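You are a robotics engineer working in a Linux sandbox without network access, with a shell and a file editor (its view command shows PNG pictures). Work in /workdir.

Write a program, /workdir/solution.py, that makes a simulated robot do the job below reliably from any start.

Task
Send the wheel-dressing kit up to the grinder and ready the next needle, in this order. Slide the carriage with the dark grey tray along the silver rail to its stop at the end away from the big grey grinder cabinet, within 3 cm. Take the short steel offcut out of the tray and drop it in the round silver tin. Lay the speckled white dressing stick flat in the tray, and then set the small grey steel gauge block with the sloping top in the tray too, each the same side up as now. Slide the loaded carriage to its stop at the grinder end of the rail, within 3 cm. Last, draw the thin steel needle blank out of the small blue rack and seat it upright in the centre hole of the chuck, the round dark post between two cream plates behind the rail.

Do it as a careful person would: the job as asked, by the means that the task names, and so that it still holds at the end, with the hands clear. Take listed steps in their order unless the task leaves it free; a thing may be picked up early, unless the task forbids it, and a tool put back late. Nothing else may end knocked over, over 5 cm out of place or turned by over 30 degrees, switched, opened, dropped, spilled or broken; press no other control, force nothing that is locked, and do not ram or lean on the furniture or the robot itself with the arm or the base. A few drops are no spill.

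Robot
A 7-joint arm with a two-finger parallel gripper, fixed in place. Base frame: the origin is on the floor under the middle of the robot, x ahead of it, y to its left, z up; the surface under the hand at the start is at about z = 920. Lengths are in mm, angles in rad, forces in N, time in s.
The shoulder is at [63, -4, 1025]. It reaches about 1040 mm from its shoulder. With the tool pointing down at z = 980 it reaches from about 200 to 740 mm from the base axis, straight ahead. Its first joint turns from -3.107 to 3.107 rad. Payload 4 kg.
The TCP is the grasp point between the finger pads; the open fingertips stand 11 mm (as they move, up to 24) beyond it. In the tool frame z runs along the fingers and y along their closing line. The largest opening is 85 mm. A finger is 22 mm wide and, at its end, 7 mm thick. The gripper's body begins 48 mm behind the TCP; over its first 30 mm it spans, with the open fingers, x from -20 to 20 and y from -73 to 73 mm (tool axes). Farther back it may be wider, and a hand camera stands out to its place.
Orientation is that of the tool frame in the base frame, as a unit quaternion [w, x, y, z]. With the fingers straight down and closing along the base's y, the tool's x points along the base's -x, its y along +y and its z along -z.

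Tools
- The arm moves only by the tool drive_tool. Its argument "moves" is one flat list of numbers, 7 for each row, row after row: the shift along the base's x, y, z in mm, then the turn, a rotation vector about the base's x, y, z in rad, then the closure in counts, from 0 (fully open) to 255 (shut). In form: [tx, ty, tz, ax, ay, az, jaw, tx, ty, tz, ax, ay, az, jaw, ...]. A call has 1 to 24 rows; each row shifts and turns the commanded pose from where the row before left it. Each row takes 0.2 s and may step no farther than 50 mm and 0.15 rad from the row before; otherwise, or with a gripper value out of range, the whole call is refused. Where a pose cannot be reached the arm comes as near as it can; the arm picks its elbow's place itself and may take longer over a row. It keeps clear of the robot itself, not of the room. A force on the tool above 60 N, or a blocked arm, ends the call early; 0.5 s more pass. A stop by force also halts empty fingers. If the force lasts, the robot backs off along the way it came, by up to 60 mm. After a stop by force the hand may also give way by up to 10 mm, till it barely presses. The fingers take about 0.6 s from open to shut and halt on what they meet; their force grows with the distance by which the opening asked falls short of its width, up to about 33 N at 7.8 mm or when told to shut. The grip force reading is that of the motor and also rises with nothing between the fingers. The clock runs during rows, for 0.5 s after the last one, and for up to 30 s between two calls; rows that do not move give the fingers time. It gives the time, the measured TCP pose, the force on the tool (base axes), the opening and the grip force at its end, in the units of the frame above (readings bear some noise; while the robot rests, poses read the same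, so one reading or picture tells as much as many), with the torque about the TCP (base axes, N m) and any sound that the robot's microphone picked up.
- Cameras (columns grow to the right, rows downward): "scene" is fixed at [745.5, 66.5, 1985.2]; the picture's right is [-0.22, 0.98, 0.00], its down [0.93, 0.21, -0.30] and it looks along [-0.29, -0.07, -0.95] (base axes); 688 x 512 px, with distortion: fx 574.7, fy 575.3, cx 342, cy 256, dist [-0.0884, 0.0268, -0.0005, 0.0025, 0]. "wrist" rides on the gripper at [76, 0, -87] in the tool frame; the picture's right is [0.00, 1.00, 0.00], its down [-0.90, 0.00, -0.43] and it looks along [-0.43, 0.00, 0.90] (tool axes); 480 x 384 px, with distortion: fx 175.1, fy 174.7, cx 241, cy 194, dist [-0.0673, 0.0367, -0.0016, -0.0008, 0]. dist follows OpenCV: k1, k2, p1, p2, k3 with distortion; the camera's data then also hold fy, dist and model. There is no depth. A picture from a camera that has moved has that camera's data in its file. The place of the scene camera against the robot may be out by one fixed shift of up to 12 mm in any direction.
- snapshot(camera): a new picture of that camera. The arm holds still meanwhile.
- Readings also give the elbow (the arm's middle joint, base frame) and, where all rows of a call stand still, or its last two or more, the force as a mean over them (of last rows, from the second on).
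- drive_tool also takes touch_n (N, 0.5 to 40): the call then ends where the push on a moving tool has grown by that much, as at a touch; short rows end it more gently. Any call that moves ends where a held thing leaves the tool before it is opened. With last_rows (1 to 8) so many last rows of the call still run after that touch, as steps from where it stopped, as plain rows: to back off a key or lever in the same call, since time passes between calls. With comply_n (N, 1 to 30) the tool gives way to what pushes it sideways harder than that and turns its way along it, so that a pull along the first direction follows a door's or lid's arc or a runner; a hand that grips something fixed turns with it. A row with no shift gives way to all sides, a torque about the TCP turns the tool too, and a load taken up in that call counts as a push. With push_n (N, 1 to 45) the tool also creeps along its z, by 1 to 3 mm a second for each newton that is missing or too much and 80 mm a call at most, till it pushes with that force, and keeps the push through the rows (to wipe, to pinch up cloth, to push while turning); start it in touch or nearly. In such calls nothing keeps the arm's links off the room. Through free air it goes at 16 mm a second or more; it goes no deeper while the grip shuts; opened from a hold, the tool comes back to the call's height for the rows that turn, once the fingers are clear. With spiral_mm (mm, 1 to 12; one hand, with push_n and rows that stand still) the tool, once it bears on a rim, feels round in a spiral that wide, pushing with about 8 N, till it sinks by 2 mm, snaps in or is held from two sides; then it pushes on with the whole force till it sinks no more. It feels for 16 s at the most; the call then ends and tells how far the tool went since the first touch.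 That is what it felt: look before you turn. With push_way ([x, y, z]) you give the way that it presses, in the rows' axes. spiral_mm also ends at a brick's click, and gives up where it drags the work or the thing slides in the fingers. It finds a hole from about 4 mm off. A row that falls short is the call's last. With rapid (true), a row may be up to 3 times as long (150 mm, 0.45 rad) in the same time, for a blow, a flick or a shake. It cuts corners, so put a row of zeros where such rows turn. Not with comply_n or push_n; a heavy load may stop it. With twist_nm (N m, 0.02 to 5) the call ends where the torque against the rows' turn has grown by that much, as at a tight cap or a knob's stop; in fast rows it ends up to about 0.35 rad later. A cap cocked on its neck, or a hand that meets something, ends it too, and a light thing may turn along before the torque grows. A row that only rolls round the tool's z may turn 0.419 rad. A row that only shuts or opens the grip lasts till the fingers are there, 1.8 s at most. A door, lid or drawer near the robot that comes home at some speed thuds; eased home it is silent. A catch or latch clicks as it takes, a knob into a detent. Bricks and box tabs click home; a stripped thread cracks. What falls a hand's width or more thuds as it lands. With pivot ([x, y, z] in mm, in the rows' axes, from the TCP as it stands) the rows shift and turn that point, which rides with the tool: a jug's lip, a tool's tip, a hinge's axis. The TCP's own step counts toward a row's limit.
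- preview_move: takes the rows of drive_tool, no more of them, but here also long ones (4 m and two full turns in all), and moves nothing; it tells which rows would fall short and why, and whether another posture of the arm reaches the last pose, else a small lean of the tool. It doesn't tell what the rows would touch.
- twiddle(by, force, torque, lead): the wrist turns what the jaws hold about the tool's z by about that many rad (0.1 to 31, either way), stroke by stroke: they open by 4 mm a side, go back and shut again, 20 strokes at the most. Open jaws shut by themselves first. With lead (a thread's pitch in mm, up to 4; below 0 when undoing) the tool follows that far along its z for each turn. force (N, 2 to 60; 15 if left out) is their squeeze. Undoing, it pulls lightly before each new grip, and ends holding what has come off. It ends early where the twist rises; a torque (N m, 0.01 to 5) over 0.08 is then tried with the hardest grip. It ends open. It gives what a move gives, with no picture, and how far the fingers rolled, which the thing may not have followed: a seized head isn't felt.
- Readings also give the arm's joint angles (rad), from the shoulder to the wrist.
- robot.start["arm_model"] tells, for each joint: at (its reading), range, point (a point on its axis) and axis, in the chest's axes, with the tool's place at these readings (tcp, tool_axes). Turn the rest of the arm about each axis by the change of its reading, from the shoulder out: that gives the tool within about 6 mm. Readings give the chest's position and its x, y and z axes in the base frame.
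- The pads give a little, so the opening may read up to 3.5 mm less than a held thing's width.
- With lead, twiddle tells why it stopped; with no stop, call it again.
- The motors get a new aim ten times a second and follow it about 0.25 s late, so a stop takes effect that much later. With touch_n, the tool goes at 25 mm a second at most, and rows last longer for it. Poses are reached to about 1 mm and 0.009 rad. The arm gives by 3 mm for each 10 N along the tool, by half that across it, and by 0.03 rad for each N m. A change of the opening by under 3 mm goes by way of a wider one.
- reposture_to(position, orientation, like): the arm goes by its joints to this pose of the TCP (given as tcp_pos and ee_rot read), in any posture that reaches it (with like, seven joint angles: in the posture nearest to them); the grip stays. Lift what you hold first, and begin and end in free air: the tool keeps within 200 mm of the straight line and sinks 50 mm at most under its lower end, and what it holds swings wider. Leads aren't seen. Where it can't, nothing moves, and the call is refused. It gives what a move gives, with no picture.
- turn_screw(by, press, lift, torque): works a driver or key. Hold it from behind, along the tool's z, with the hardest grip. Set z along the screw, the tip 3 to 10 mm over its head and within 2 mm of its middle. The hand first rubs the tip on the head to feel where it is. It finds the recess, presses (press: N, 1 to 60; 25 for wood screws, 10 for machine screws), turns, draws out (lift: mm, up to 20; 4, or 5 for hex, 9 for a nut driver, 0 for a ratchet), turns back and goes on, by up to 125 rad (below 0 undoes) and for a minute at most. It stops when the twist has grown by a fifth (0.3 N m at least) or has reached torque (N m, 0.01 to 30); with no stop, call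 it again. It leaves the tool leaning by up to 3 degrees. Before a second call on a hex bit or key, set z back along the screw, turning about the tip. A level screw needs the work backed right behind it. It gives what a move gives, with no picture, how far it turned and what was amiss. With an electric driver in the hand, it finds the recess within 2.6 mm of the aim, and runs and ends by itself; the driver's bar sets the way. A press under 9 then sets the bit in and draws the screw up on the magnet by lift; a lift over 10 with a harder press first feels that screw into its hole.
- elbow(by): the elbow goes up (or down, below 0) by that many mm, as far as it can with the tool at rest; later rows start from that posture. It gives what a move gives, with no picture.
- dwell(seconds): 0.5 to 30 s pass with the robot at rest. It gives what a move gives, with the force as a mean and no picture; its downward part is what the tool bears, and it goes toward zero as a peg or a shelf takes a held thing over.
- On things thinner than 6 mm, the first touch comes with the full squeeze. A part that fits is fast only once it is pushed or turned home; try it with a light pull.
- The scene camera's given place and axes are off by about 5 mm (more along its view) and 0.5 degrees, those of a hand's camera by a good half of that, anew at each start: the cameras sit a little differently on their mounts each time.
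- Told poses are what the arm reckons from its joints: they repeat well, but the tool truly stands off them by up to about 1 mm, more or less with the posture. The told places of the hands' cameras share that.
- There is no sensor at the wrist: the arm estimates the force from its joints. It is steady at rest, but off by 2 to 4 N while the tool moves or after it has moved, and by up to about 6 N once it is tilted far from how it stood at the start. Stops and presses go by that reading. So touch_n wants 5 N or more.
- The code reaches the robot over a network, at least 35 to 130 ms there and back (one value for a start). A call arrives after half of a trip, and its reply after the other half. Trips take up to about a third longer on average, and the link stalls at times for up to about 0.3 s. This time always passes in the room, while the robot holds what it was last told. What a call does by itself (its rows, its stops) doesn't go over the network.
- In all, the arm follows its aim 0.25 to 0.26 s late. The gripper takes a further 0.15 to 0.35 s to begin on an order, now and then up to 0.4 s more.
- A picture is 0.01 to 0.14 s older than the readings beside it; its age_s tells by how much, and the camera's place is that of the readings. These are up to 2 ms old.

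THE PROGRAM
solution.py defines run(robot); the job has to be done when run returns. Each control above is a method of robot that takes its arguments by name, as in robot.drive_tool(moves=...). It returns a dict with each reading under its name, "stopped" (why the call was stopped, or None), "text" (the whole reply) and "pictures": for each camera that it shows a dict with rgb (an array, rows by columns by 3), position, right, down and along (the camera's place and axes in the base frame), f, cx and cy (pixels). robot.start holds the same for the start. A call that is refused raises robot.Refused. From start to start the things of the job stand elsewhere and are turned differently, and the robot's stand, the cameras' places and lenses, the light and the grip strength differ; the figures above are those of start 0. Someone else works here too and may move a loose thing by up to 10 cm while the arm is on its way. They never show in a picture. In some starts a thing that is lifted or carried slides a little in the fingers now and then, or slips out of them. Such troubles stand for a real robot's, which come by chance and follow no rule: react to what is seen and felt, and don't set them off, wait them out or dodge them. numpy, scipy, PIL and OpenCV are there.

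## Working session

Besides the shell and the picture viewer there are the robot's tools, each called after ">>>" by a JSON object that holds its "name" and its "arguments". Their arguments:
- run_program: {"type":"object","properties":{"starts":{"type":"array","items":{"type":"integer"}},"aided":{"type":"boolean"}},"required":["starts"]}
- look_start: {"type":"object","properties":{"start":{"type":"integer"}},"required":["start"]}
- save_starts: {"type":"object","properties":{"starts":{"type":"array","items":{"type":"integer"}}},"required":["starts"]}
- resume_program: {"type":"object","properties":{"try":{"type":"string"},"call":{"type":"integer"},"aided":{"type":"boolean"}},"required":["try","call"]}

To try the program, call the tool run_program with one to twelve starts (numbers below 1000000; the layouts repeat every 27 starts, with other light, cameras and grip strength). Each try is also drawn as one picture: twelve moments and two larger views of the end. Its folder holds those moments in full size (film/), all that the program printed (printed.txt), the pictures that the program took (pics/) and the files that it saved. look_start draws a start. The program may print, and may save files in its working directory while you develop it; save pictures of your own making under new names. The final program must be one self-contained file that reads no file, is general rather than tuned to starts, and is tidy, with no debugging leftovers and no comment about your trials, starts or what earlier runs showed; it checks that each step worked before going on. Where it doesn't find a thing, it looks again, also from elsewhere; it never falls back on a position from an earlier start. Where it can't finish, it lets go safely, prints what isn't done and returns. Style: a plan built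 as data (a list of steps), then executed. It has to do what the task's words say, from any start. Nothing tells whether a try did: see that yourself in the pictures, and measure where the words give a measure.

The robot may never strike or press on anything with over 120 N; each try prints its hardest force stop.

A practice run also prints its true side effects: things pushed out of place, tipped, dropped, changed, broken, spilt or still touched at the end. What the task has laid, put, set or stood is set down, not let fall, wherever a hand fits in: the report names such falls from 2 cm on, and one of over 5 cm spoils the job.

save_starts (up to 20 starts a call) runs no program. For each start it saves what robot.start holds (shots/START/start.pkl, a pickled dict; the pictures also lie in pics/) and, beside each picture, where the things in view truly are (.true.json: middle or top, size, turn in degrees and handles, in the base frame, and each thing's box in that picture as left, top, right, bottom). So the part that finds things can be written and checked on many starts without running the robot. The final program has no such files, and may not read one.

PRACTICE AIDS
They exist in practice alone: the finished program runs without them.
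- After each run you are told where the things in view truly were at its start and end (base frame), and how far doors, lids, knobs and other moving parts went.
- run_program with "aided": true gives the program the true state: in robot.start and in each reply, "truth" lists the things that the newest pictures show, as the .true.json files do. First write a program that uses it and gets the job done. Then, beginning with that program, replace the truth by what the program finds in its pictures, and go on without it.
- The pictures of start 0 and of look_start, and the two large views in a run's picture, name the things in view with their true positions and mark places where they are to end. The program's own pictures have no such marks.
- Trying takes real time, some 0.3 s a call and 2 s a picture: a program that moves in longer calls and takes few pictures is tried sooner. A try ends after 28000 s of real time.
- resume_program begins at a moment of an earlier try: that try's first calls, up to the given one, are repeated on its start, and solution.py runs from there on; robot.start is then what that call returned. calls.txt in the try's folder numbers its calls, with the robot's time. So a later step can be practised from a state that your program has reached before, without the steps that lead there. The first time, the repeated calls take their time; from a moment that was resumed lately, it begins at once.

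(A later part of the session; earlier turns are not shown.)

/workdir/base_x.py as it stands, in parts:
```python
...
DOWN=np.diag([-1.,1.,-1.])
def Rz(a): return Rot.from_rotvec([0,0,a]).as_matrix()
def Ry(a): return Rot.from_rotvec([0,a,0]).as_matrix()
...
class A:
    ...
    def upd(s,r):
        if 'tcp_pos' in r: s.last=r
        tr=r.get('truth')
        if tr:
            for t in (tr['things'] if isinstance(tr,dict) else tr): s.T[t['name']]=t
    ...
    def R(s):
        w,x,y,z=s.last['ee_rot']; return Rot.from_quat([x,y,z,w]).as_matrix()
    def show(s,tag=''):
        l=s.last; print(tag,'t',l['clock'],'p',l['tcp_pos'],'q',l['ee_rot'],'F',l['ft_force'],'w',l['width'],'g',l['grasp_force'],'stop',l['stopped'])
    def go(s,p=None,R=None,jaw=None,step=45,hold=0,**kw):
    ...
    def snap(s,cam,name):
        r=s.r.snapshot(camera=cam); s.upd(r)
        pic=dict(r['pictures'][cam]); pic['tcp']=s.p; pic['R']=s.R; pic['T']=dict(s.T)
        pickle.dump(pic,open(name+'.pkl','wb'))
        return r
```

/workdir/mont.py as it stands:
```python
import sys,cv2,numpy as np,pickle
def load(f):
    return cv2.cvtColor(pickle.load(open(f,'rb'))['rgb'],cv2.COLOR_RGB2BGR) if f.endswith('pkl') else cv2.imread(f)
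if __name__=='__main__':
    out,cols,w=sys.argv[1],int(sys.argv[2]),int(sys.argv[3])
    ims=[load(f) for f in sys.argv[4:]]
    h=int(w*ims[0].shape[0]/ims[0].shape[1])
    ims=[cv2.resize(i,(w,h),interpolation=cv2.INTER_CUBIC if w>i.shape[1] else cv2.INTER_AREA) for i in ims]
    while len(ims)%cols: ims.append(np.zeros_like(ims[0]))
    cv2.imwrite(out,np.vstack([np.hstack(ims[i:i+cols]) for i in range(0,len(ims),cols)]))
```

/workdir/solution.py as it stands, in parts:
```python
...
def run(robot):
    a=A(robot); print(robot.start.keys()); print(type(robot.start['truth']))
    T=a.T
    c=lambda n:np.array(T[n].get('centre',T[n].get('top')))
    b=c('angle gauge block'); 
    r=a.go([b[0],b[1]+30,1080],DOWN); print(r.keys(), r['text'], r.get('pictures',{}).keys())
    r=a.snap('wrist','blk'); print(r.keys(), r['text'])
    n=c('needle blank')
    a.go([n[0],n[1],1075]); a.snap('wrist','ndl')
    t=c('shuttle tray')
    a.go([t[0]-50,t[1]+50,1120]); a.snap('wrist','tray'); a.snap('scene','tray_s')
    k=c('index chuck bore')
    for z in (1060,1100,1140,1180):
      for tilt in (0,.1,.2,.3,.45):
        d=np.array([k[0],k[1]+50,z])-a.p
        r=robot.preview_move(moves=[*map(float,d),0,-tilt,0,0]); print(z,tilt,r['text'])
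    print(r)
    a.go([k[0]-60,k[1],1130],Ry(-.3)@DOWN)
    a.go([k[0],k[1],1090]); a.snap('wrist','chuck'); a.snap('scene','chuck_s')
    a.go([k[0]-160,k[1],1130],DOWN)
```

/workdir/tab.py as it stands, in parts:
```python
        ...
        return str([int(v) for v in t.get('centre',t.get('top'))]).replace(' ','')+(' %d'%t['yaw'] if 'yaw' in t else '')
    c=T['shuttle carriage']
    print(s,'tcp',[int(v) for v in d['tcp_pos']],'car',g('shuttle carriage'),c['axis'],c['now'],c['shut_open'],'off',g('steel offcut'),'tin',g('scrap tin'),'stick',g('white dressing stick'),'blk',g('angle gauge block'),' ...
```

```bash
cd /workdir; cat > holes.py <<'E'
import cv2,numpy as np,pickle,glob
from scipy.spatial.transform import Rotation as Rot
from scipy.optimize import least_squares
import scipy.sparse as sp
np.set_printoptions(precision=3,suppress=True,linewidth=200)
def proj(c,Pc):
    x,y=Pc[...,0]/Pc[...,2],Pc[...,1]/Pc[...,2]; k1,k2,p1,p2,k3=c['dist']; r=x*x+y*y
    g=1+r*(k1+r*(k2+r*k3))
    return np.stack([c['f']*(x*g+2*p1*x*y+p2*(r+2*x*x))+c['cx'],c['fy']*(y*g+p1*(r+2*y*y)+2*p2*x*y)+c['cy']],-1)
P0=np.array([[19.5,s*y,z] for s in (-1,1) for y,z in ((29.7,-57.1),(24,-63.7))])
def find(c,t,R):
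    g=c['rgb'].astype(np.float32).mean(2); g=cv2.GaussianBlur(g,(0,0),1.0); H,W=g.shape
    ring=np.zeros((21,21),np.uint8); cv2.circle(ring,(10,10),10,1,1)
    lo=cv2.erode(g,ring); core=cv2.GaussianBlur(g,(0,0),1.2)
    sc=np.clip(1-(core+2)/(lo+2),0,1)
    a=np.arange(-10,10.1,.5); G=np.stack(np.meshgrid(a,a,a),-1).reshape(-1,1,3)
    uv=np.round(proj(c,(P0-t-G)@R)).astype(int)
    ok=(uv[...,1]<H-2)
    s=(cv2.dilate(sc,np.ones((3,3)))[np.clip(uv[...,1],0,H-1),np.clip(uv[...,0],0,W-1)]*ok).sum(1)
    j=s.argmax(); out=[]
    for u,v in uv[j]:
        if v>H-8: out.append([np.nan]*2); continue
        for it in range(3):
            w=cv2.getRectSubPix(g,(21,21),(float(u),float(v))); bg=np.median(w[ring>0]); d=np.clip((bg-w)/(bg-w[7:14,7:14].min())-.3,0,.4)
            yy,xx=np.mgrid[-10:11,-10:11]; d*=(xx*xx+yy*yy<100)
            u,v=u+(d*xx).sum()/d.sum(),v+(d*yy).sum()/d.sum()
        out.append([u,v])
    return s[j],np.array(out)
if __name__=='__main__':
    D=[]
    for f in sorted(glob.glob('shots/*/start.pkl'),key=lambda f:int(f.split('/')[1])):
        d=pickle.load(open(f,'rb')); c=d['pictures']['wrist']
        w,x,y,z=d['ee_rot']; R=Rot.from_quat([x,y,z,w]).as_matrix()
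        t,Rc=R.T@(c['position']-d['tcp_pos']),R.T@np.stack([c['right'],c['down'],c['along']],1)
        s,o=find(c,t,Rc)
        D.append((t,Rc,o,s,f))
    t0=np.mean([d[0] for d in D],0); R0=Rot.from_matrix([d[1] for d in D]).mean().as_matrix(); print(t0,np.std([d[0] for d in D],0),R0.round(4).tolist(),Rot.from_matrix([d[1]@R0.T for d in D]).as_rotvec().std(0)*57.3)
    print('scores',np.sort([d[3] for d in D])[:8])
    O=np.array([d[2] for d in D]); n=len(D); print('nan',np.isnan(O).any((1,2)).sum())
    def res(v):
        y1,z1,y2,z2,X=v[:5]
        P=np.array([[X,-y1,z1],[X,-y2,z2],[X,y1,z1],[X,y2,z2]]); e=v[5:].reshape(n,6)
        Rs=Rot.from_rotvec(e[:,3:]).as_matrix()@R0
        Pc=np.einsum('nkj,nji->nki',P[None]-(t0+e[:,:3])[:,None],Rs)
        return np.r_[np.nan_to_num((proj(c,Pc)-O)/.15).ravel(),(e/[2.5,2.5,2.5,.003,.003,.003]).ravel(),(X-19.5)*100]
    r=least_squares(res,np.r_[29.7,-57,24,-63.7,19.5,np.zeros(6*n)],x_scale='jac')
    e=r.x[5:].reshape(n,6); print(r.x[:5],e.mean(0)*[1,1,1,57,57,57],e.std(0)*[1,1,1,57,57,57],abs(e).max(0)); rr=r.fun[:n*8].reshape(n,8)*.15
    q=np.sqrt((rr**2).mean(1)); print(np.sort(q)[-8:],np.argsort(q)[-8:]); print(np.corrcoef(e.T)); print(np.sort(np.linalg.norm(e[:,:3],axis=1))[::8])
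E
python3 holes.py
```

```text
[ 76.36   -0.074 -86.178] [0.272 0.25  0.157] [[-0.0, -0.9027, -0.4302], [1.0, -0.0, -0.0], [0.0, -0.4302, 0.9027]] [0.058 0.064 0.066]
scores [1.168 1.558 2.481 2.484 2.533 2.579 2.604 2.658]
nan 7
[ 29.436 -57.333  23.849 -63.89   19.501] [-0.28  -0.063 -0.    -0.021  0.    -0.02 ] [1.991 1.64  3.034 0.163 0.035 0.081] [5.664 4.019 8.64  0.009 0.005 0.005]
[0.115 0.119 0.129 0.135 0.145 0.15  0.171 0.425] [ 63  79  65   1  43  69 117  91]
[[ 1.     0.05  -0.342  0.086  0.071 -0.076]
 [ 0.05   1.    -0.164  0.039 -0.056 -0.185]
 [-0.342 -0.164  1.    -0.268  0.172  0.294]
 [ 0.086  0.039 -0.268  1.    -0.021 -0.795]
 [ 0.071 -0.056  0.172 -0.021  1.     0.141]
 [-0.076 -0.185  0.294 -0.795  0.141  1.   ]]
[0.512 1.403 1.796 2.232 2.497 2.728 2.95  3.14  3.334 3.637 4.104 4.41  4.644 5.518 6.542]
```

```bash
cd /workdir; cat > holes2.py <<'E'
from holes import *
import json
D=[]
for s in range(120):
    d=pickle.load(open(f'shots/{s}/start.pkl','rb')); c=d['pictures']['wrist']
    w,x,y,z=d['ee_rot']; R=Rot.from_quat([x,y,z,w]).as_matrix()
    Rw=np.stack([c['right'],c['down'],c['along']],1)
    t0=np.array([76.36,-.07,-86.18]); R0=np.array([[0,-.9027,-.4302],[1,0,0],[0,-.4302,.9027]])
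    sc,o=find(c,t0,R0)
    B=[]
    for t in json.load(open(f'shots/{s}/pics/000_wrist.true.json'))['things']:
        if t['name'] in('blue needle rack','white dressing stick') and min(t['box'])>5 and t['box'][2]<475:
            C=np.array([[a,b,e] for a in(-.5,.5) for b in(-.5,.5) for e in(0,1)])*t['size']
            C=Rot.from_rotvec([0,0,np.radians(t['yaw'])]).apply(C)+[*t['centre'][:2],920]
            B.append((C,np.array(t['box'])))
    if not B: continue
    dv=[]
    for C,b in B:
        uv=proj(c,(C-c['position'])@Rw); dv.append(b-np.r_[uv.min(0),uv.max(0)])
    dv=np.mean(dv,0); D.append([s,*((dv[:2]+dv[2:])/2),*(o[[0,2]].mean(0)),o[2,0]-o[0,0]])
D=np.array(D); print(D[:16]); D=D[~np.isnan(D).any(1)]; print(D.std(0),D.mean(0)); print(np.corrcoef(D[:,1:].T))
E
python3 holes2.py
```

```text
Traceback (most recent call last):
  File "/workdir/holes2.py", line 12, in <module>
    if t['name'] in('blue needle rack','white dressing stick') and min(t['box'])>5 and t['box'][2]<475:
                                                                       ~^^^^^^^
KeyError: 'box'
```

```bash
cd /workdir; sed -i "s/ and min(t\['box'\])>5/ and 'box' in t and min(t['box'])>5/" holes2.py; python3 holes2.py
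```

```text
[[  0.      0.681   0.099 242.613 314.591 189.221]
 [  1.      0.048  -0.643 240.389 331.109 207.044]
 [  2.     -1.64   -1.219 241.372 308.508 188.207]
 [  3.     -1.614   2.317 232.346 333.635 201.115]
 [  4.     -2.415  -0.796 239.851 312.28  187.053]
 [  5.      0.633   1.007 245.969 328.524 206.699]
 [  6.     -0.686  -1.454 237.626 313.329 193.47 ]
 [  8.     -0.699   0.799 243.137 340.511 212.711]
 [  9.      0.887   0.841 239.505 338.439 214.068]
 [ 10.     -0.433  -0.639 237.631 312.653 190.828]
 [ 11.      0.188  -1.192 243.176 321.459 201.737]
 [ 12.     -0.836   1.391 240.852 340.961 209.516]
 [ 14.      0.458  -0.775 236.018 323.999 197.1  ]
 [ 15.      2.102   0.07  246.529 331.511 203.418]
 [ 16.      2.495  -1.51  254.689 371.858 221.274]
 [ 17.      0.899   2.485 246.221 335.662 195.822]]
[35.083  1.512  1.066  5.899 11.209 12.823] [ 60.495  -0.142  -0.224 241.111 323.545 198.509]
[[ 1.    -0.113  0.652  0.292  0.311]
 [-0.113  1.    -0.048  0.155 -0.203]
 [ 0.652 -0.048  1.     0.197  0.171]
 [ 0.292  0.155  0.197  1.     0.834]
 [ 0.311 -0.203  0.171  0.834  1.   ]]
```

```bash
cd /workdir; cat > kin.py <<'E'
import numpy as np,pickle
from base_x import *
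from scipy.optimize import least_squares
np.set_printoptions(precision=2,suppress=True,linewidth=200)
class Kin:
    def __init__(s,start):
        m=start['arm_model']; s.m={k:np.array(v,float) for k,v in m.items()}; s.o=np.array(start['chest position'])
    def fk(s,q):
        m=s.m; R=np.eye(3); t=np.zeros(3)
        Ts=Rot.from_rotvec(m['axis']*(np.array(q)-m['at'])[:,None]).as_matrix()
        for T,p in zip(Ts,m['point']):
            t=t+R@(p-T@p); R=R@T
        return s.o+t+R@m['tcp'],R@m['tool_axes'].T
    def ik(s,p,R):
        az=np.arctan2(p[1],p[0]-60); yaw=np.arctan2(R[1,0],R[0,0])
        q0=np.array([az,.3,1.2,0,1.6,(yaw-az+np.pi)%(2*np.pi)-np.pi])
        def res(v):
            a,B=s.fk(np.insert(v,2,0)); return np.r_[a-p,300*Rot.from_matrix(B@R.T).as_rotvec()]
        r=least_squares(res,q0,method='lm'); return np.insert(r.x,2,0),np.linalg.norm(r.fun)
if __name__=='__main__':
    k=Kin(pickle.load(open('shots/0/start.pkl','rb')))
    for s in (1,2,7,20):
        d=pickle.load(open(f'shots/{s}/start.pkl','rb')); p,R=k.fk(d['joint angles']); print(p-d['tcp_pos'],Rot.from_matrix(R@DOWN).as_rotvec())
    for tilt in (0,.15,.3,.5):
      for z in (935,1000,1060,1120,1200,1280):
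        ok=[]
        for r in range(120,900,10):
            q,e=k.ik(np.array([60+r,0,z]),Ry(-tilt)@Rz(1.57)@DOWN)
            if e<1 and (q>k.m['range'][:,0]).all() and (q<k.m['range'][:,1]).all(): ok.append(r)
        print(tilt,z,min(ok),max(ok),end=' | ')
      print()
    print(k.ik(np.array([419.6,129.6,1079.7]),DOWN))
E
python3 kin.py
```

```text
[-0.5  -0.24  0.06] [-0.  0. -0.]
[-0.16  0.29  0.  ] [-0. -0.  0.]
[0.19 0.19 0.09] [-0. -0.  0.]
[0.06 0.08 0.18] [ 0. -0.  0.]
0 935 120 700 | 0 1000 120 670 | 0 1060 120 640 | 0 1120 120 600 | 0 1200 120 520 | Traceback (most recent call last):
  File "/workdir/kin.py", line 30, in <module>
    print(tilt,z,min(ok),max(ok),end=' | ')
                 ~~~^^^^
ValueError: min() iterable argument is empty
```

```bash
cd /workdir; sed -i 's/min(ok),max(ok)/min(ok+[999]),max(ok+[0]),len(ok)/' kin.py; python3 kin.py | tail -5
```

```text
0 935 120 700 59 | 0 1000 120 670 56 | 0 1060 120 640 53 | 0 1120 120 600 49 | 0 1200 120 520 41 | 0 1280 999 0 0 | 
0.15 935 160 740 59 | 0.15 1000 120 720 61 | 0.15 1060 120 690 58 | 0.15 1120 120 660 55 | 0.15 1200 120 590 48 | 0.15 1280 120 480 37 | 
0.3 935 230 790 57 | 0.3 1000 120 770 66 | 0.3 1060 120 740 63 | 0.3 1120 130 710 59 | 0.3 1200 120 650 54 | 0.3 1280 120 570 46 | 
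0.5 935 310 860 56 | 0.5 1000 120 840 70 | 0.5 1060 120 810 70 | 0.5 1120 120 780 67 | 0.5 1200 120 730 62 | 0.5 1280 120 660 55 | 
(array([0.34, 0.17, 0.  , 1.56, 0.  , 1.41, 2.8 ]), np.float64(8.274382245774375e-14))
```

```bash
cd /workdir; cat >> base_x.py <<'E'
FLIP=np.diag([1.,-1.,-1.])
def polar(p,R):
    az=np.arctan2(p[1],p[0]-60); M=Rz(-az)@R@FLIP
    z=M[:,2]; ax=np.cross([0,0,1],z); s=np.linalg.norm(ax); lean=ax/max(s,1e-9)*np.arctan2(s,z[2])
    N=Rot.from_rotvec(-lean).as_matrix()@M
    return np.array([np.hypot(p[0]-60,p[1]),az,p[2],lean[0],lean[1],np.arctan2(N[1,0],N[0,0])])
def unpolar(v):
    return np.array([60+v[0]*np.cos(v[1]),v[0]*np.sin(v[1]),v[2]]),Rz(v[1])@Rot.from_rotvec([v[3],v[4],0]).as_matrix()@Rz(v[5])@FLIP
def swing(s,p,R,jaw=None):
    if jaw is not None: s.jaw=jaw
    a,b=polar(s.p,s.R),polar(np.array(p,float),R)
    for n in range(1,200):
        P=[unpolar(a+(b-a)*t) for t in np.linspace(0,1,n+1)]
        rows=np.array([[*(q[0]-o[0]),*Rot.from_matrix(q[1]@o[1].T).as_rotvec(),s.jaw] for o,q in zip(P,P[1:])])
        if np.linalg.norm(rows[:,:3],axis=1).max()<45 and np.linalg.norm(rows[:,3:6],axis=1).max()<.145: break
    for i in range(0,n,24): s.upd(s.r.drive_tool(moves=rows[i:i+24].ravel().tolist()))
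    print('swing',np.round(s.p-p,1),np.round(Rot.from_matrix(R@s.R.T).as_rotvec(),3),s.last['joint angles'],s.last['ft_force'],s.last['stopped'])
A.swing=swing
CT=np.array([76.36,0,-86.18])
E
cp base_x.py solution.py; cat >> solution.py <<'E'
def run(robot):
    a=A(robot); T=a.T
    pickle.dump(robot.start,open('start.pkl','wb'))
    c=lambda n:np.array(T[n].get('centre',T[n].get('top')))
    k=c('index chuck bore')
    R=Rz(np.pi/2)@FLIP; x,y,z,w=Rot.from_matrix(R).as_quat()
    a.upd(robot.reposture_to(position=[380,0,1190],orientation=[w,x,y,z],like=[0,0,0,1.38,0,1.74,1.57])); a.show(); print(a.last['joint angles'])
    a.snap('wrist','home')
    b=c('angle gauge block')
    for i,(yaw,off) in enumerate(((1.57,(0,0)),(0,(110,0)),(-1.57,(0,-110)),(2.6,(-100,50)))):
        R=Rz(yaw)@FLIP; p=b+[*off,0]-R@CT; p[2]=1075; a.swing(p,R); a.snap('wrist','blk%d'%i)
    n=c('needle blank')
    for i,yaw in enumerate((2.7,1.57,0,-1.57)):
        R=Rz(yaw)@FLIP; a.swing([n[0],n[1],1070],R); a.snap('wrist','ndl%d'%i)
    a.snap('scene','hand0')
    t=c('shuttle tray')
    R=Rz(1.57)@FLIP
    a.swing([t[0]-60,t[1]-60,1060],R,255); a.snap('wrist','tray0'); a.snap('scene','hand1')
    a.swing([t[0]-35,t[1]-150,1060],R); a.snap('wrist','tray1')
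    a.go([t[0]-35,t[1]-150,1005],R,touch_n=8); a.snap('wrist','tray2')
    for i in range(5): a.go(a.p+[0,8,0],R,touch_n=20)
    a.go([t[0]-35,t[1]+100,1005],R,step=5,touch_n=20);
    a.go([t[0]-35,t[1]+260,1005],R,step=5,touch_n=20); print(a.last['text'])
    a.go(a.p+[0,-15,0],R); a.snap('wrist','tray3');a.snap('scene','s'); print(T['shuttle carriage'],T['steel offcut'])
    a.go(a.p+[0,0,70],R)
    t=c('shuttle tray')
    a.swing([t[0],t[1]+50,1030],R); a.snap('wrist','tray4')
    for jaw in (255,200,130,60):
        a.go([t[0],t[1]+50,1014],R,jaw,hold=4)
        a.go(a.p-[0,0,20],step=1,touch_n=6)
        a.go(a.p+[0,0,1]);a.go(a.p+[0,0,1]);a.go(a.p+[0,0,1])
    a.go([t[0],t[1]+50,1080],R,0)
    R=Ry(-.3)@DOWN
    a.swing([k[0]-60,k[1]+60,1100],R); a.snap('wrist','chk0')
    a.swing([k[0],k[1]+5,1085],R); a.snap('wrist','chk1')
    a.swing([k[0]+50,k[1]+25,1100],R); a.snap('wrist','chk2')
    a.swing([k[0],k[1]+15,1160],R); a.snap('wrist','chk3')
    for i in range(3): a.go([k[0],k[1]+15,1160],R)
    a.swing([k[0],k[1]+15,1100],Ry(-.2)@Rz(1.57)@FLIP); a.snap('wrist','chk4')
    a.swing([k[0]-250,k[1]+380,1090],Rz(1.57)@FLIP); a.snap('wrist','hold0')
    a.swing([k[0]-250,k[1]+330,1090],Rz(2.9)@FLIP); a.snap('wrist','hold1')
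E
```

```text
(no output)
```

>>> {"name": "run_program", "arguments": {"starts": [4], "aided": true}}

```text
start 4: the program ran to its end; ended at 122 s after 80 calls; force stops 0; side effects: none; picture: runs/008_start4/film.png
truly, at the start (base frame, mm): shuttle carriage middle [583.0, -100.0, 978.0], slid to 250.0 (shut 0.0, open 600.0); steel offcut middle [580.0, -120.0, 986.0], turned 0.0 degrees; scrap tin middle [426.0, -40.0, 945.0], turned 10.0 degrees; white dressing stick middle [307.0, 295.0, 932.0], turned -92.0 degrees; shuttle tray top [581.0, -100.0, 984.0], turned -90.0 degrees; angle gauge block middle [477.0, 345.0, 932.0], turned -85.0 degrees; needle blank middle [366.0, 52.0, 986.0], turned -90.0 degrees; index chuck bore top [685.0, 167.0, 1000.0], turned -90.0 degrees; blue needle rack middle [400.0, 54.0, 942.0], turned 0.0 degrees; needle pallet middle [710.0, -21.0, 1176.0], turned -91.0 degrees; needle pallet middle [711.0, -22.0, 1196.0], turned -90.0 degrees; needle pallet middle [711.0, -21.0, 1114.0], turned -91.0 degrees; needle pallet middle [710.0, -23.0, 1094.0], turned -90.0 degrees; needle pallet middle [711.0, -22.0, 1073.0], turned -90.0 degrees; needle pallet middle [710.0, -21.0, 1053.0], turned -91.0 degrees; needle pallet middle [711.0, -23.0, 1033.0], turned -90.0 degrees
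truly, at the end (base frame, mm): shuttle carriage middle [583.0, 250.0, 978.0], slid to 600.0 (shut 0.0, open 600.0); steel offcut middle [580.0, 230.0, 986.0], turned 0.0 degrees; scrap tin middle [426.0, -40.0, 945.0], turned 10.0 degrees; white dressing stick middle [307.0, 295.0, 932.0], turned -92.0 degrees; shuttle tray top [581.0, 250.0, 984.0], turned -90.0 degrees; angle gauge block middle [477.0, 345.0, 932.0], turned -85.0 degrees; needle blank middle [366.0, 52.0, 986.0], turned -90.0 degrees; index chuck bore top [685.0, 167.0, 1000.0], turned -90.0 degrees; banded card pack middle [402.0, 645.0, 957.0], turned -90.0 degrees; card holder middle [400.0, 645.0, 950.0], turned -90.0 degrees; white index wheel middle [654.0, 368.0, 975.0], turned to 0.0 degrees (shut 0.0, open 240.0); index chuck middle [685.0, 167.0, 1006.0], turned to 0.0 degrees (shut 0.0, open 240.0)
truly, parts that move: shuttle carriage slides from 0 (shut) to 600 (open) mm: 250 at the start, 250 to 600 on the way, 600 at the end; white index wheel turns from 0 (shut) to 240 (open) degrees: 0 at the start, 0 to 0 on the way, 0 at the end; index chuck turns from 0 (shut) to 240 (open) degrees: 0 at the start, 0 to 0 on the way, 0 at the end
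.7] t 88.3 p [581.6, 300.3, 1006.8] q [0.001, 0.708, 0.706, -0.001] F [-1.0, -0.3, 1.7] w 42.0 g 0.1 stop None
go [ 581.6  300.3 1007.8] t 89.1 p [581.7, 300.3, 1007.8] q [0.0, 0.708, 0.706, 0.0] F [-0.2, -0.5, 1.2] w 42.0 g 0.0 stop None
go [ 581.7  300.3 1008.8] t 89.9 p [581.6, 300.1, 1009.0] q [0.0, 0.708, 0.706, 0.0] F [-0.7, -0.7, 1.4] w 42.0 g 0.1 stop None
go [ 581.  300. 1014.] t 91.5 p [580.6, 299.4, 1013.5] q [0.0, 0.708, 0.706, 0.0] F [0.0, 0.0, 1.6] w 64.8 g 0.0 stop None
go [580.6 299.4 993.5] t 95.5 p [580.7, 299.9, 1001.1] q [0.001, 0.708, 0.706, -0.001] F [-2.3, -1.0, 3.9] w 64.8 g 0.1 stop stopped in row 17: the force on the tool changed by as much as was asked; the commanded pose now lies on the row's line, as far along as the tool got
go [ 580.7  299.9 1002.1] t 96.3 p [580.5, 299.8, 1002.1] q [0.0, 0.708, 0.706, 0.0] F [-1.3, -0.4, 2.1] w 64.8 g 0.1 stop None
go [ 580.5  299.8 1003.1] t 97.1 p [580.7, 299.9, 1003.2] q [0.0, 0.708, 0.706, 0.0] F [-1.4, -0.4, 1.8] w 64.8 g 0.0 stop None
go [ 580.7  299.9 1004.2] t 98.1 p [580.7, 299.9, 1004.2] q [0.0, 0.708, 0.706, 0.0] F [-1.9, 0.3, 1.2] w 64.8 g 0.2 stop None
go [ 581.  300. 1080.] t 99.1 p [580.5, 299.4, 1079.8] q [-0.002, 0.705, 0.71, -0.002] F [-0.8, -0.7, 0.6] w 84.7 g 0.0 stop None
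swing [0.1 0.7 0. ] [-0.003  0.007 -0.005] [0.222, 0.56, -0.454, 1.023, 0.408, 1.353, 2.525] [-1.2, -0.6, 1.6] None
swing [ 1.  -0.8  0.6] [-0.001 -0.005  0.006] [0.124, 0.67, -0.445, 0.871, 0.403, 1.382, 2.669] [-0.1, -0.3, 2.8] None
swing [-0.9  0.4  0. ] [ 0.004 -0.001  0.001] [0.234, 0.864, -0.408, 0.433, 0.442, 1.599, 2.752] [-0.4, -0.5, 1.9] None
swing [ 0.1  0.2 -0.5] [-0.008  0.001 -0.003] [0.208, 0.714, -0.429, 0.534, 0.414, 1.648, 2.733] [0.5, -0.9, 0.5] None
go [ 685.  182. 1160.] t 106.8 p [685.2, 182.3, 1159.9] q [0.151, -0.001, 0.989, -0.002] F [0.5, -1.0, 0.6] w 84.7 g 0.0 stop None
go [ 685.  182. 1160.] t 107.7 p [684.9, 180.7, 1160.8] q [0.148, 0.004, 0.989, -0.003] F [0.1, -1.8, 1.9] w 84.7 g 0.1 stop None
go [ 685.  182. 1160.] t 108.5 p [685.1, 182.5, 1159.4] q [0.149, 0.0, 0.989, 0.003] F [0.0, -2.1, 1.7] w 84.7 g 0.1 stop None
swing [ 0.   0.7 -0.8] [ 0.001 -0.003  0.004] [0.253, 0.761, -0.204, 0.59, 0.216, 1.616, 1.21] [-1.1, -1.3, 1.7] None
swing [ 99.4 -89.3   1.6] [-0.047  0.075 -0.011] [0.813, 1.019, 1.695, 0.033, -1.653, 2.039, 0.817] [-0.3, -0.1, 1.6] None
swing [-0.7 -0.3  0. ] [-0.004  0.     0.003] [1.117, 0.969, 1.354, 0.368, -1.143, 2.051, 2.187] [-1.3, 0.0, 2.2] None
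```

```bash
cd /workdir; R=$(ls -d runs/*start4 | tail -1); sed -e 's/q \[[^]]*\]//' $R/printed.txt | cut -c1-170
```

```text
 t 5.5 p [379.8, 0.0, 1190.0]  F [-0.2, 0.6, 1.2] w 85.2 g 0.2 stop None
[0.34, 0.012, 0.354, 1.386, -0.005, 1.74, 1.583]
swing [ 0.2 -0.8 -0.2] [ 0.003 -0.006  0.001] [0.684, 0.45, 0.199, 1.187, -0.087, 1.518, 1.07] [-0.5, 0.8, 1.5] None
swing [-0.4  0.2  0.2] [0.    0.002 0.   ] [0.864, 0.667, 0.517, 0.862, -0.312, 1.674, -0.476] [-1.1, -0.6, 2.4] None
swing [0.9 1.1 0.1] [-0.004  0.001 -0.008] [1.072, 0.593, 0.866, 1.103, -0.443, 1.62, -1.885] [-0.6, -0.1, 1.0] None
swing [-0.4 -0.4 -0.3] [-0.005 -0.003  0.005] [0.719, 0.515, -0.045, 1.079, 0.017, 1.548, 1.836] [0.2, -0.9, 2.1] None
swing [-0.7 -1.2  0.1] [-0.001  0.006  0.002] [0.204, 0.0, 0.042, 1.784, 0.0, 1.353, 2.538] [-0.9, 0.3, 1.2] None
swing [0.7 0.5 0.5] [-0.003 -0.006  0.006] [0.202, 0.012, 0.042, 1.77, -0.003, 1.365, 1.403] [-0.7, -0.4, 1.4] None
swing [0.2 0.9 0.4] [ 0.002 -0.002 -0.008] [0.206, 0.009, 0.038, 1.773, 0.002, 1.361, -0.161] [-0.9, 0.7, 1.0] None
swing [-0.3  0.1  0. ] [0.004 0.001 0.001] [0.204, 0.005, 0.037, 1.777, 0.003, 1.36, -1.74] [-0.9, 0.7, 0.9] None
swing [ 0.4 -0.4 -1. ] [-0.    -0.003 -0.004] [-0.398, 0.438, -0.099, 1.257, 0.042, 1.452, 1.876] [-1.4, 1.2, 0.9] None
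swing [-0.6 -0.3 -0.4] [-0.    -0.003 -0.001] [-0.515, 0.588, -0.077, 1.004, 0.044, 1.553, 2.021] [-1.2, -0.6, 1.1] None
go [ 546. -250. 1005.] t 43.0 p [546.0, -249.4, 1005.5]  F [-0.9, 0.0, 1.7] w 0.0 g 31.9 stop None
go [ 546.  -241.4 1005.5] t 44.1 p [546.0, -241.3, 1005.7]  F [-0.3, 0.2, 0.4] w 0.0 g 31.8 stop None
go [ 546.  -233.3 1005.7] t 45.0 p [546.3, -233.7, 1005.3]  F [-0.2, -0.2, 1.8] w 0.0 g 32.1 stop None
go [ 546.3 -225.7 1005.3] t 45.9 p [546.0, -229.8, 1005.5]  F [2.0, -6.4, 0.9] w 0.0 g 29.5 stop None
go [ 546.  -221.8 1005.5] t 46.9 p [546.1, -221.4, 1005.5]  F [1.0, -6.8, 1.6] w 0.0 g 30.3 stop None
go [ 546.1 -213.4 1005.5] t 47.8 p [545.9, -213.8, 1005.5]  F [-0.5, -5.4, 1.7] w 0.0 g 31.8 stop None
go [ 546.    0. 1005.] t 57.6 p [546.3, 1.0, 1005.4]  F [0.7, -6.2, 2.0] w 0.0 g 30.1 stop None
go [ 546.  160. 1005.] t 64.6 p [546.4, 120.2, 1005.9]  F [-2.9, -2.8, 0.8] w 0.0 g 32.1 stop stopped in row 5: the force on the tool changed by as much as was asked; the
clock: 64.6
tcp_pos: [546.4, 120.2, 1005.9]
ee_rot: [0.004, 0.712, 0.702, -0.01]
ft_force: [-2.9, -2.8, 0.8]
wrist_torque: [0.02, -0.27, -0.15]
width: 0.0
grasp_force: 32.1
joint angles: [0.161, 0.506, -0.154, 1.323, 0.094, 1.333, 1.239]
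elbow: [260.8, 27.0, 1392.9]
joints allow a turn about the tool's z of: [5.236, -2.443]
chest position: [0.1, -0.1, 1024.8]
chest axes: [[1.0, 0.0, 0.0], [0.0, 1.0, 0.0001], [0.0, -0.0001, 1.0]]
stopped in row 5: the force on the tool changed by as much as was asked; the commanded pose now lies on the row's line, as far along as the tool got
go [ 546.4  105.2 1005.9] t 65.4 p [546.8, 106.3, 1005.6]  F [-1.5, 0.3, 2.2] w 0.0 g 32.2 stop None
{'name': 'shuttle carriage', 'centre': [583.0, 250.0, 978.0], 'moves': 'slides', 'axis': [0.0, 1.0, 0.0], 'now': 600.0, 'shut_open': [0.0, 600.0]} {'name': 'steel offcut'
go [ 546.8  106.3 1075.6] t 66.7 p [546.7, 106.1, 1075.7]  F [-0.3, 0.0, 0.3] w 0.0 g 32.2 stop None
swing [-0.5  1.3  0.3] [ 0.006 -0.003 -0.001] [0.461, 0.764, -0.171, 0.782, 0.12, 1.607, 0.988] [-0.8, 0.7, 3.0] None
go [ 581.  300. 1014.] t 70.1 p [581.4, 299.2, 1013.5]  F [-0.8, -0.7, 1.0] w 0.0 g 31.8 stop None
go [581.4 299.2 993.5] t 73.0 p [581.0, 298.9, 1007.4]  F [-1.6, 0.4, 2.1] w 0.0 g 29.9 stop stopped in row 12: the force on the tool changed by as much as was asked; the
go [ 581.   298.9 1008.4] t 73.8 p [581.9, 299.4, 1008.7]  F [0.1, 0.2, 1.3] w 0.0 g 32.2 stop None
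go [ 581.9  299.4 1009.7] t 74.7 p [582.1, 299.4, 1009.3]  F [-0.4, 0.0, 1.5] w 0.0 g 32.2 stop None
go [ 582.1  299.4 1010.3] t 75.5 p [581.9, 299.5, 1010.6]  F [-1.4, -0.8, 1.0] w 0.0 g 31.7 stop None
go [ 581.  300. 1014.] t 77.1 p [580.6, 299.5, 1013.8]  F [-1.3, 0.4, 1.1] w 18.0 g 0.1 stop None
go [580.6 299.5 993.8] t 80.2 p [580.4, 299.7, 1007.7]  F [-0.6, -0.6, 0.9] w 18.0 g 0.1 stop stopped in row 13: the force on the tool changed by as much as was asked; th
go [ 580.4  299.7 1008.7] t 81.0 p [580.4, 299.6, 1008.5]  F [-0.4, -0.1, 0.0] w 18.0 g 0.1 stop None
go [ 580.4  299.6 1009.5] t 81.8 p [580.5, 299.6, 1009.9]  F [-0.5, 0.2, 0.1] w 18.0 g 0.0 stop None
go [ 580.5  299.6 1010.9] t 82.6 p [580.2, 299.8, 1011.1]  F [-0.3, 1.0, 0.4] w 18.0 g 0.0 stop None
go [ 581.  300. 1014.] t 84.2 p [581.3, 299.8, 1013.3]  F [-0.6, 0.6, 1.0] w 42.0 g 0.1 stop None
go [581.3 299.8 993.3] t 87.5 p [581.5, 300.1, 1005.7]  F [-0.7, 0.3, 1.8] w 42.0 g 0.1 stop stopped in row 13: the force on the tool changed by as much as was asked; the
go [ 581.5  300.1 1006.7] t 88.3 p [581.6, 300.3, 1006.8]  F [-1.0, -0.3, 1.7] w 42.0 g 0.1 stop None
go [ 581.6  300.3 1007.8] t 89.1 p [581.7, 300.3, 1007.8]  F [-0.2, -0.5, 1.2] w 42.0 g 0.0 stop None
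go [ 581.7  300.3 1008.8] t 89.9 p [581.6, 300.1, 1009.0]  F [-0.7, -0.7, 1.4] w 42.0 g 0.1 stop None
go [ 581.  300. 1014.] t 91.5 p [580.6, 299.4, 1013.5]  F [0.0, 0.0, 1.6] w 64.8 g 0.0 stop None
go [580.6 299.4 993.5] t 95.5 p [580.7, 299.9, 1001.1]  F [-2.3, -1.0, 3.9] w 64.8 g 0.1 stop stopped in row 17: the force on the tool changed by as much as was asked; th
go [ 580.7  299.9 1002.1] t 96.3 p [580.5, 299.8, 1002.1]  F [-1.3, -0.4, 2.1] w 64.8 g 0.1 stop None
go [ 580.5  299.8 1003.1] t 97.1 p [580.7, 299.9, 1003.2]  F [-1.4, -0.4, 1.8] w 64.8 g 0.0 stop None
go [ 580.7  299.9 1004.2] t 98.1 p [580.7, 299.9, 1004.2]  F [-1.9, 0.3, 1.2] w 64.8 g 0.2 stop None
go [ 581.  300. 1080.] t 99.1 p [580.5, 299.4, 1079.8]  F [-0.8, -0.7, 0.6] w 84.7 g 0.0 stop None
swing [0.1 0.7 0. ] [-0.003  0.007 -0.005] [0.222, 0.56, -0.454, 1.023, 0.408, 1.353, 2.525] [-1.2, -0.6, 1.6] None
swing [ 1.  -0.8  0.6] [-0.001 -0.005  0.006] [0.124, 0.67, -0.445, 0.871, 0.403, 1.382, 2.669] [-0.1, -0.3, 2.8] None
swing [-0.9  0.4  0. ] [ 0.004 -0.001  0.001] [0.234, 0.864, -0.408, 0.433, 0.442, 1.599, 2.752] [-0.4, -0.5, 1.9] None
swing [ 0.1  0.2 -0.5] [-0.008  0.001 -0.003] [0.208, 0.714, -0.429, 0.534, 0.414, 1.648, 2.733] [0.5, -0.9, 0.5] None
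go [ 685.  182. 1160.] t 106.8 p [685.2, 182.3, 1159.9]  F [0.5, -1.0, 0.6] w 84.7 g 0.0 stop None
go [ 685.  182. 1160.] t 107.7 p [684.9, 180.7, 1160.8]  F [0.1, -1.8, 1.9] w 84.7 g 0.1 stop None
go [ 685.  182. 1160.] t 108.5 p [685.1, 182.5, 1159.4]  F [0.0, -2.1, 1.7] w 84.7 g 0.1 stop None
swing [ 0.   0.7 -0.8] [ 0.001 -0.003  0.004] [0.253, 0.761, -0.204, 0.59, 0.216, 1.616, 1.21] [-1.1, -1.3, 1.7] None
swing [ 99.4 -89.3   1.6] [-0.047  0.075 -0.011] [0.813, 1.019, 1.695, 0.033, -1.653, 2.039, 0.817] [-0.3, -0.1, 1.6] None
swing [-0.7 -0.3  0. ] [-0.004  0.     0.003] [1.117, 0.969, 1.354, 0.368, -1.143, 2.051, 2.187] [-1.3, 0.0, 2.2] None
```

```bash
cd /workdir; R=runs/008_start4; python3 mont.py v/a.png 3 660 $R/{blk0,blk1,blk2,ndl0,ndl1,ndl2,tray1,tray3,tray4}.pkl;  python3 mont.py v/b.png 3 660 $R/{chk0,chk1,chk2,chk3,chk4,hold1}.pkl
```

```text
(no output)
```

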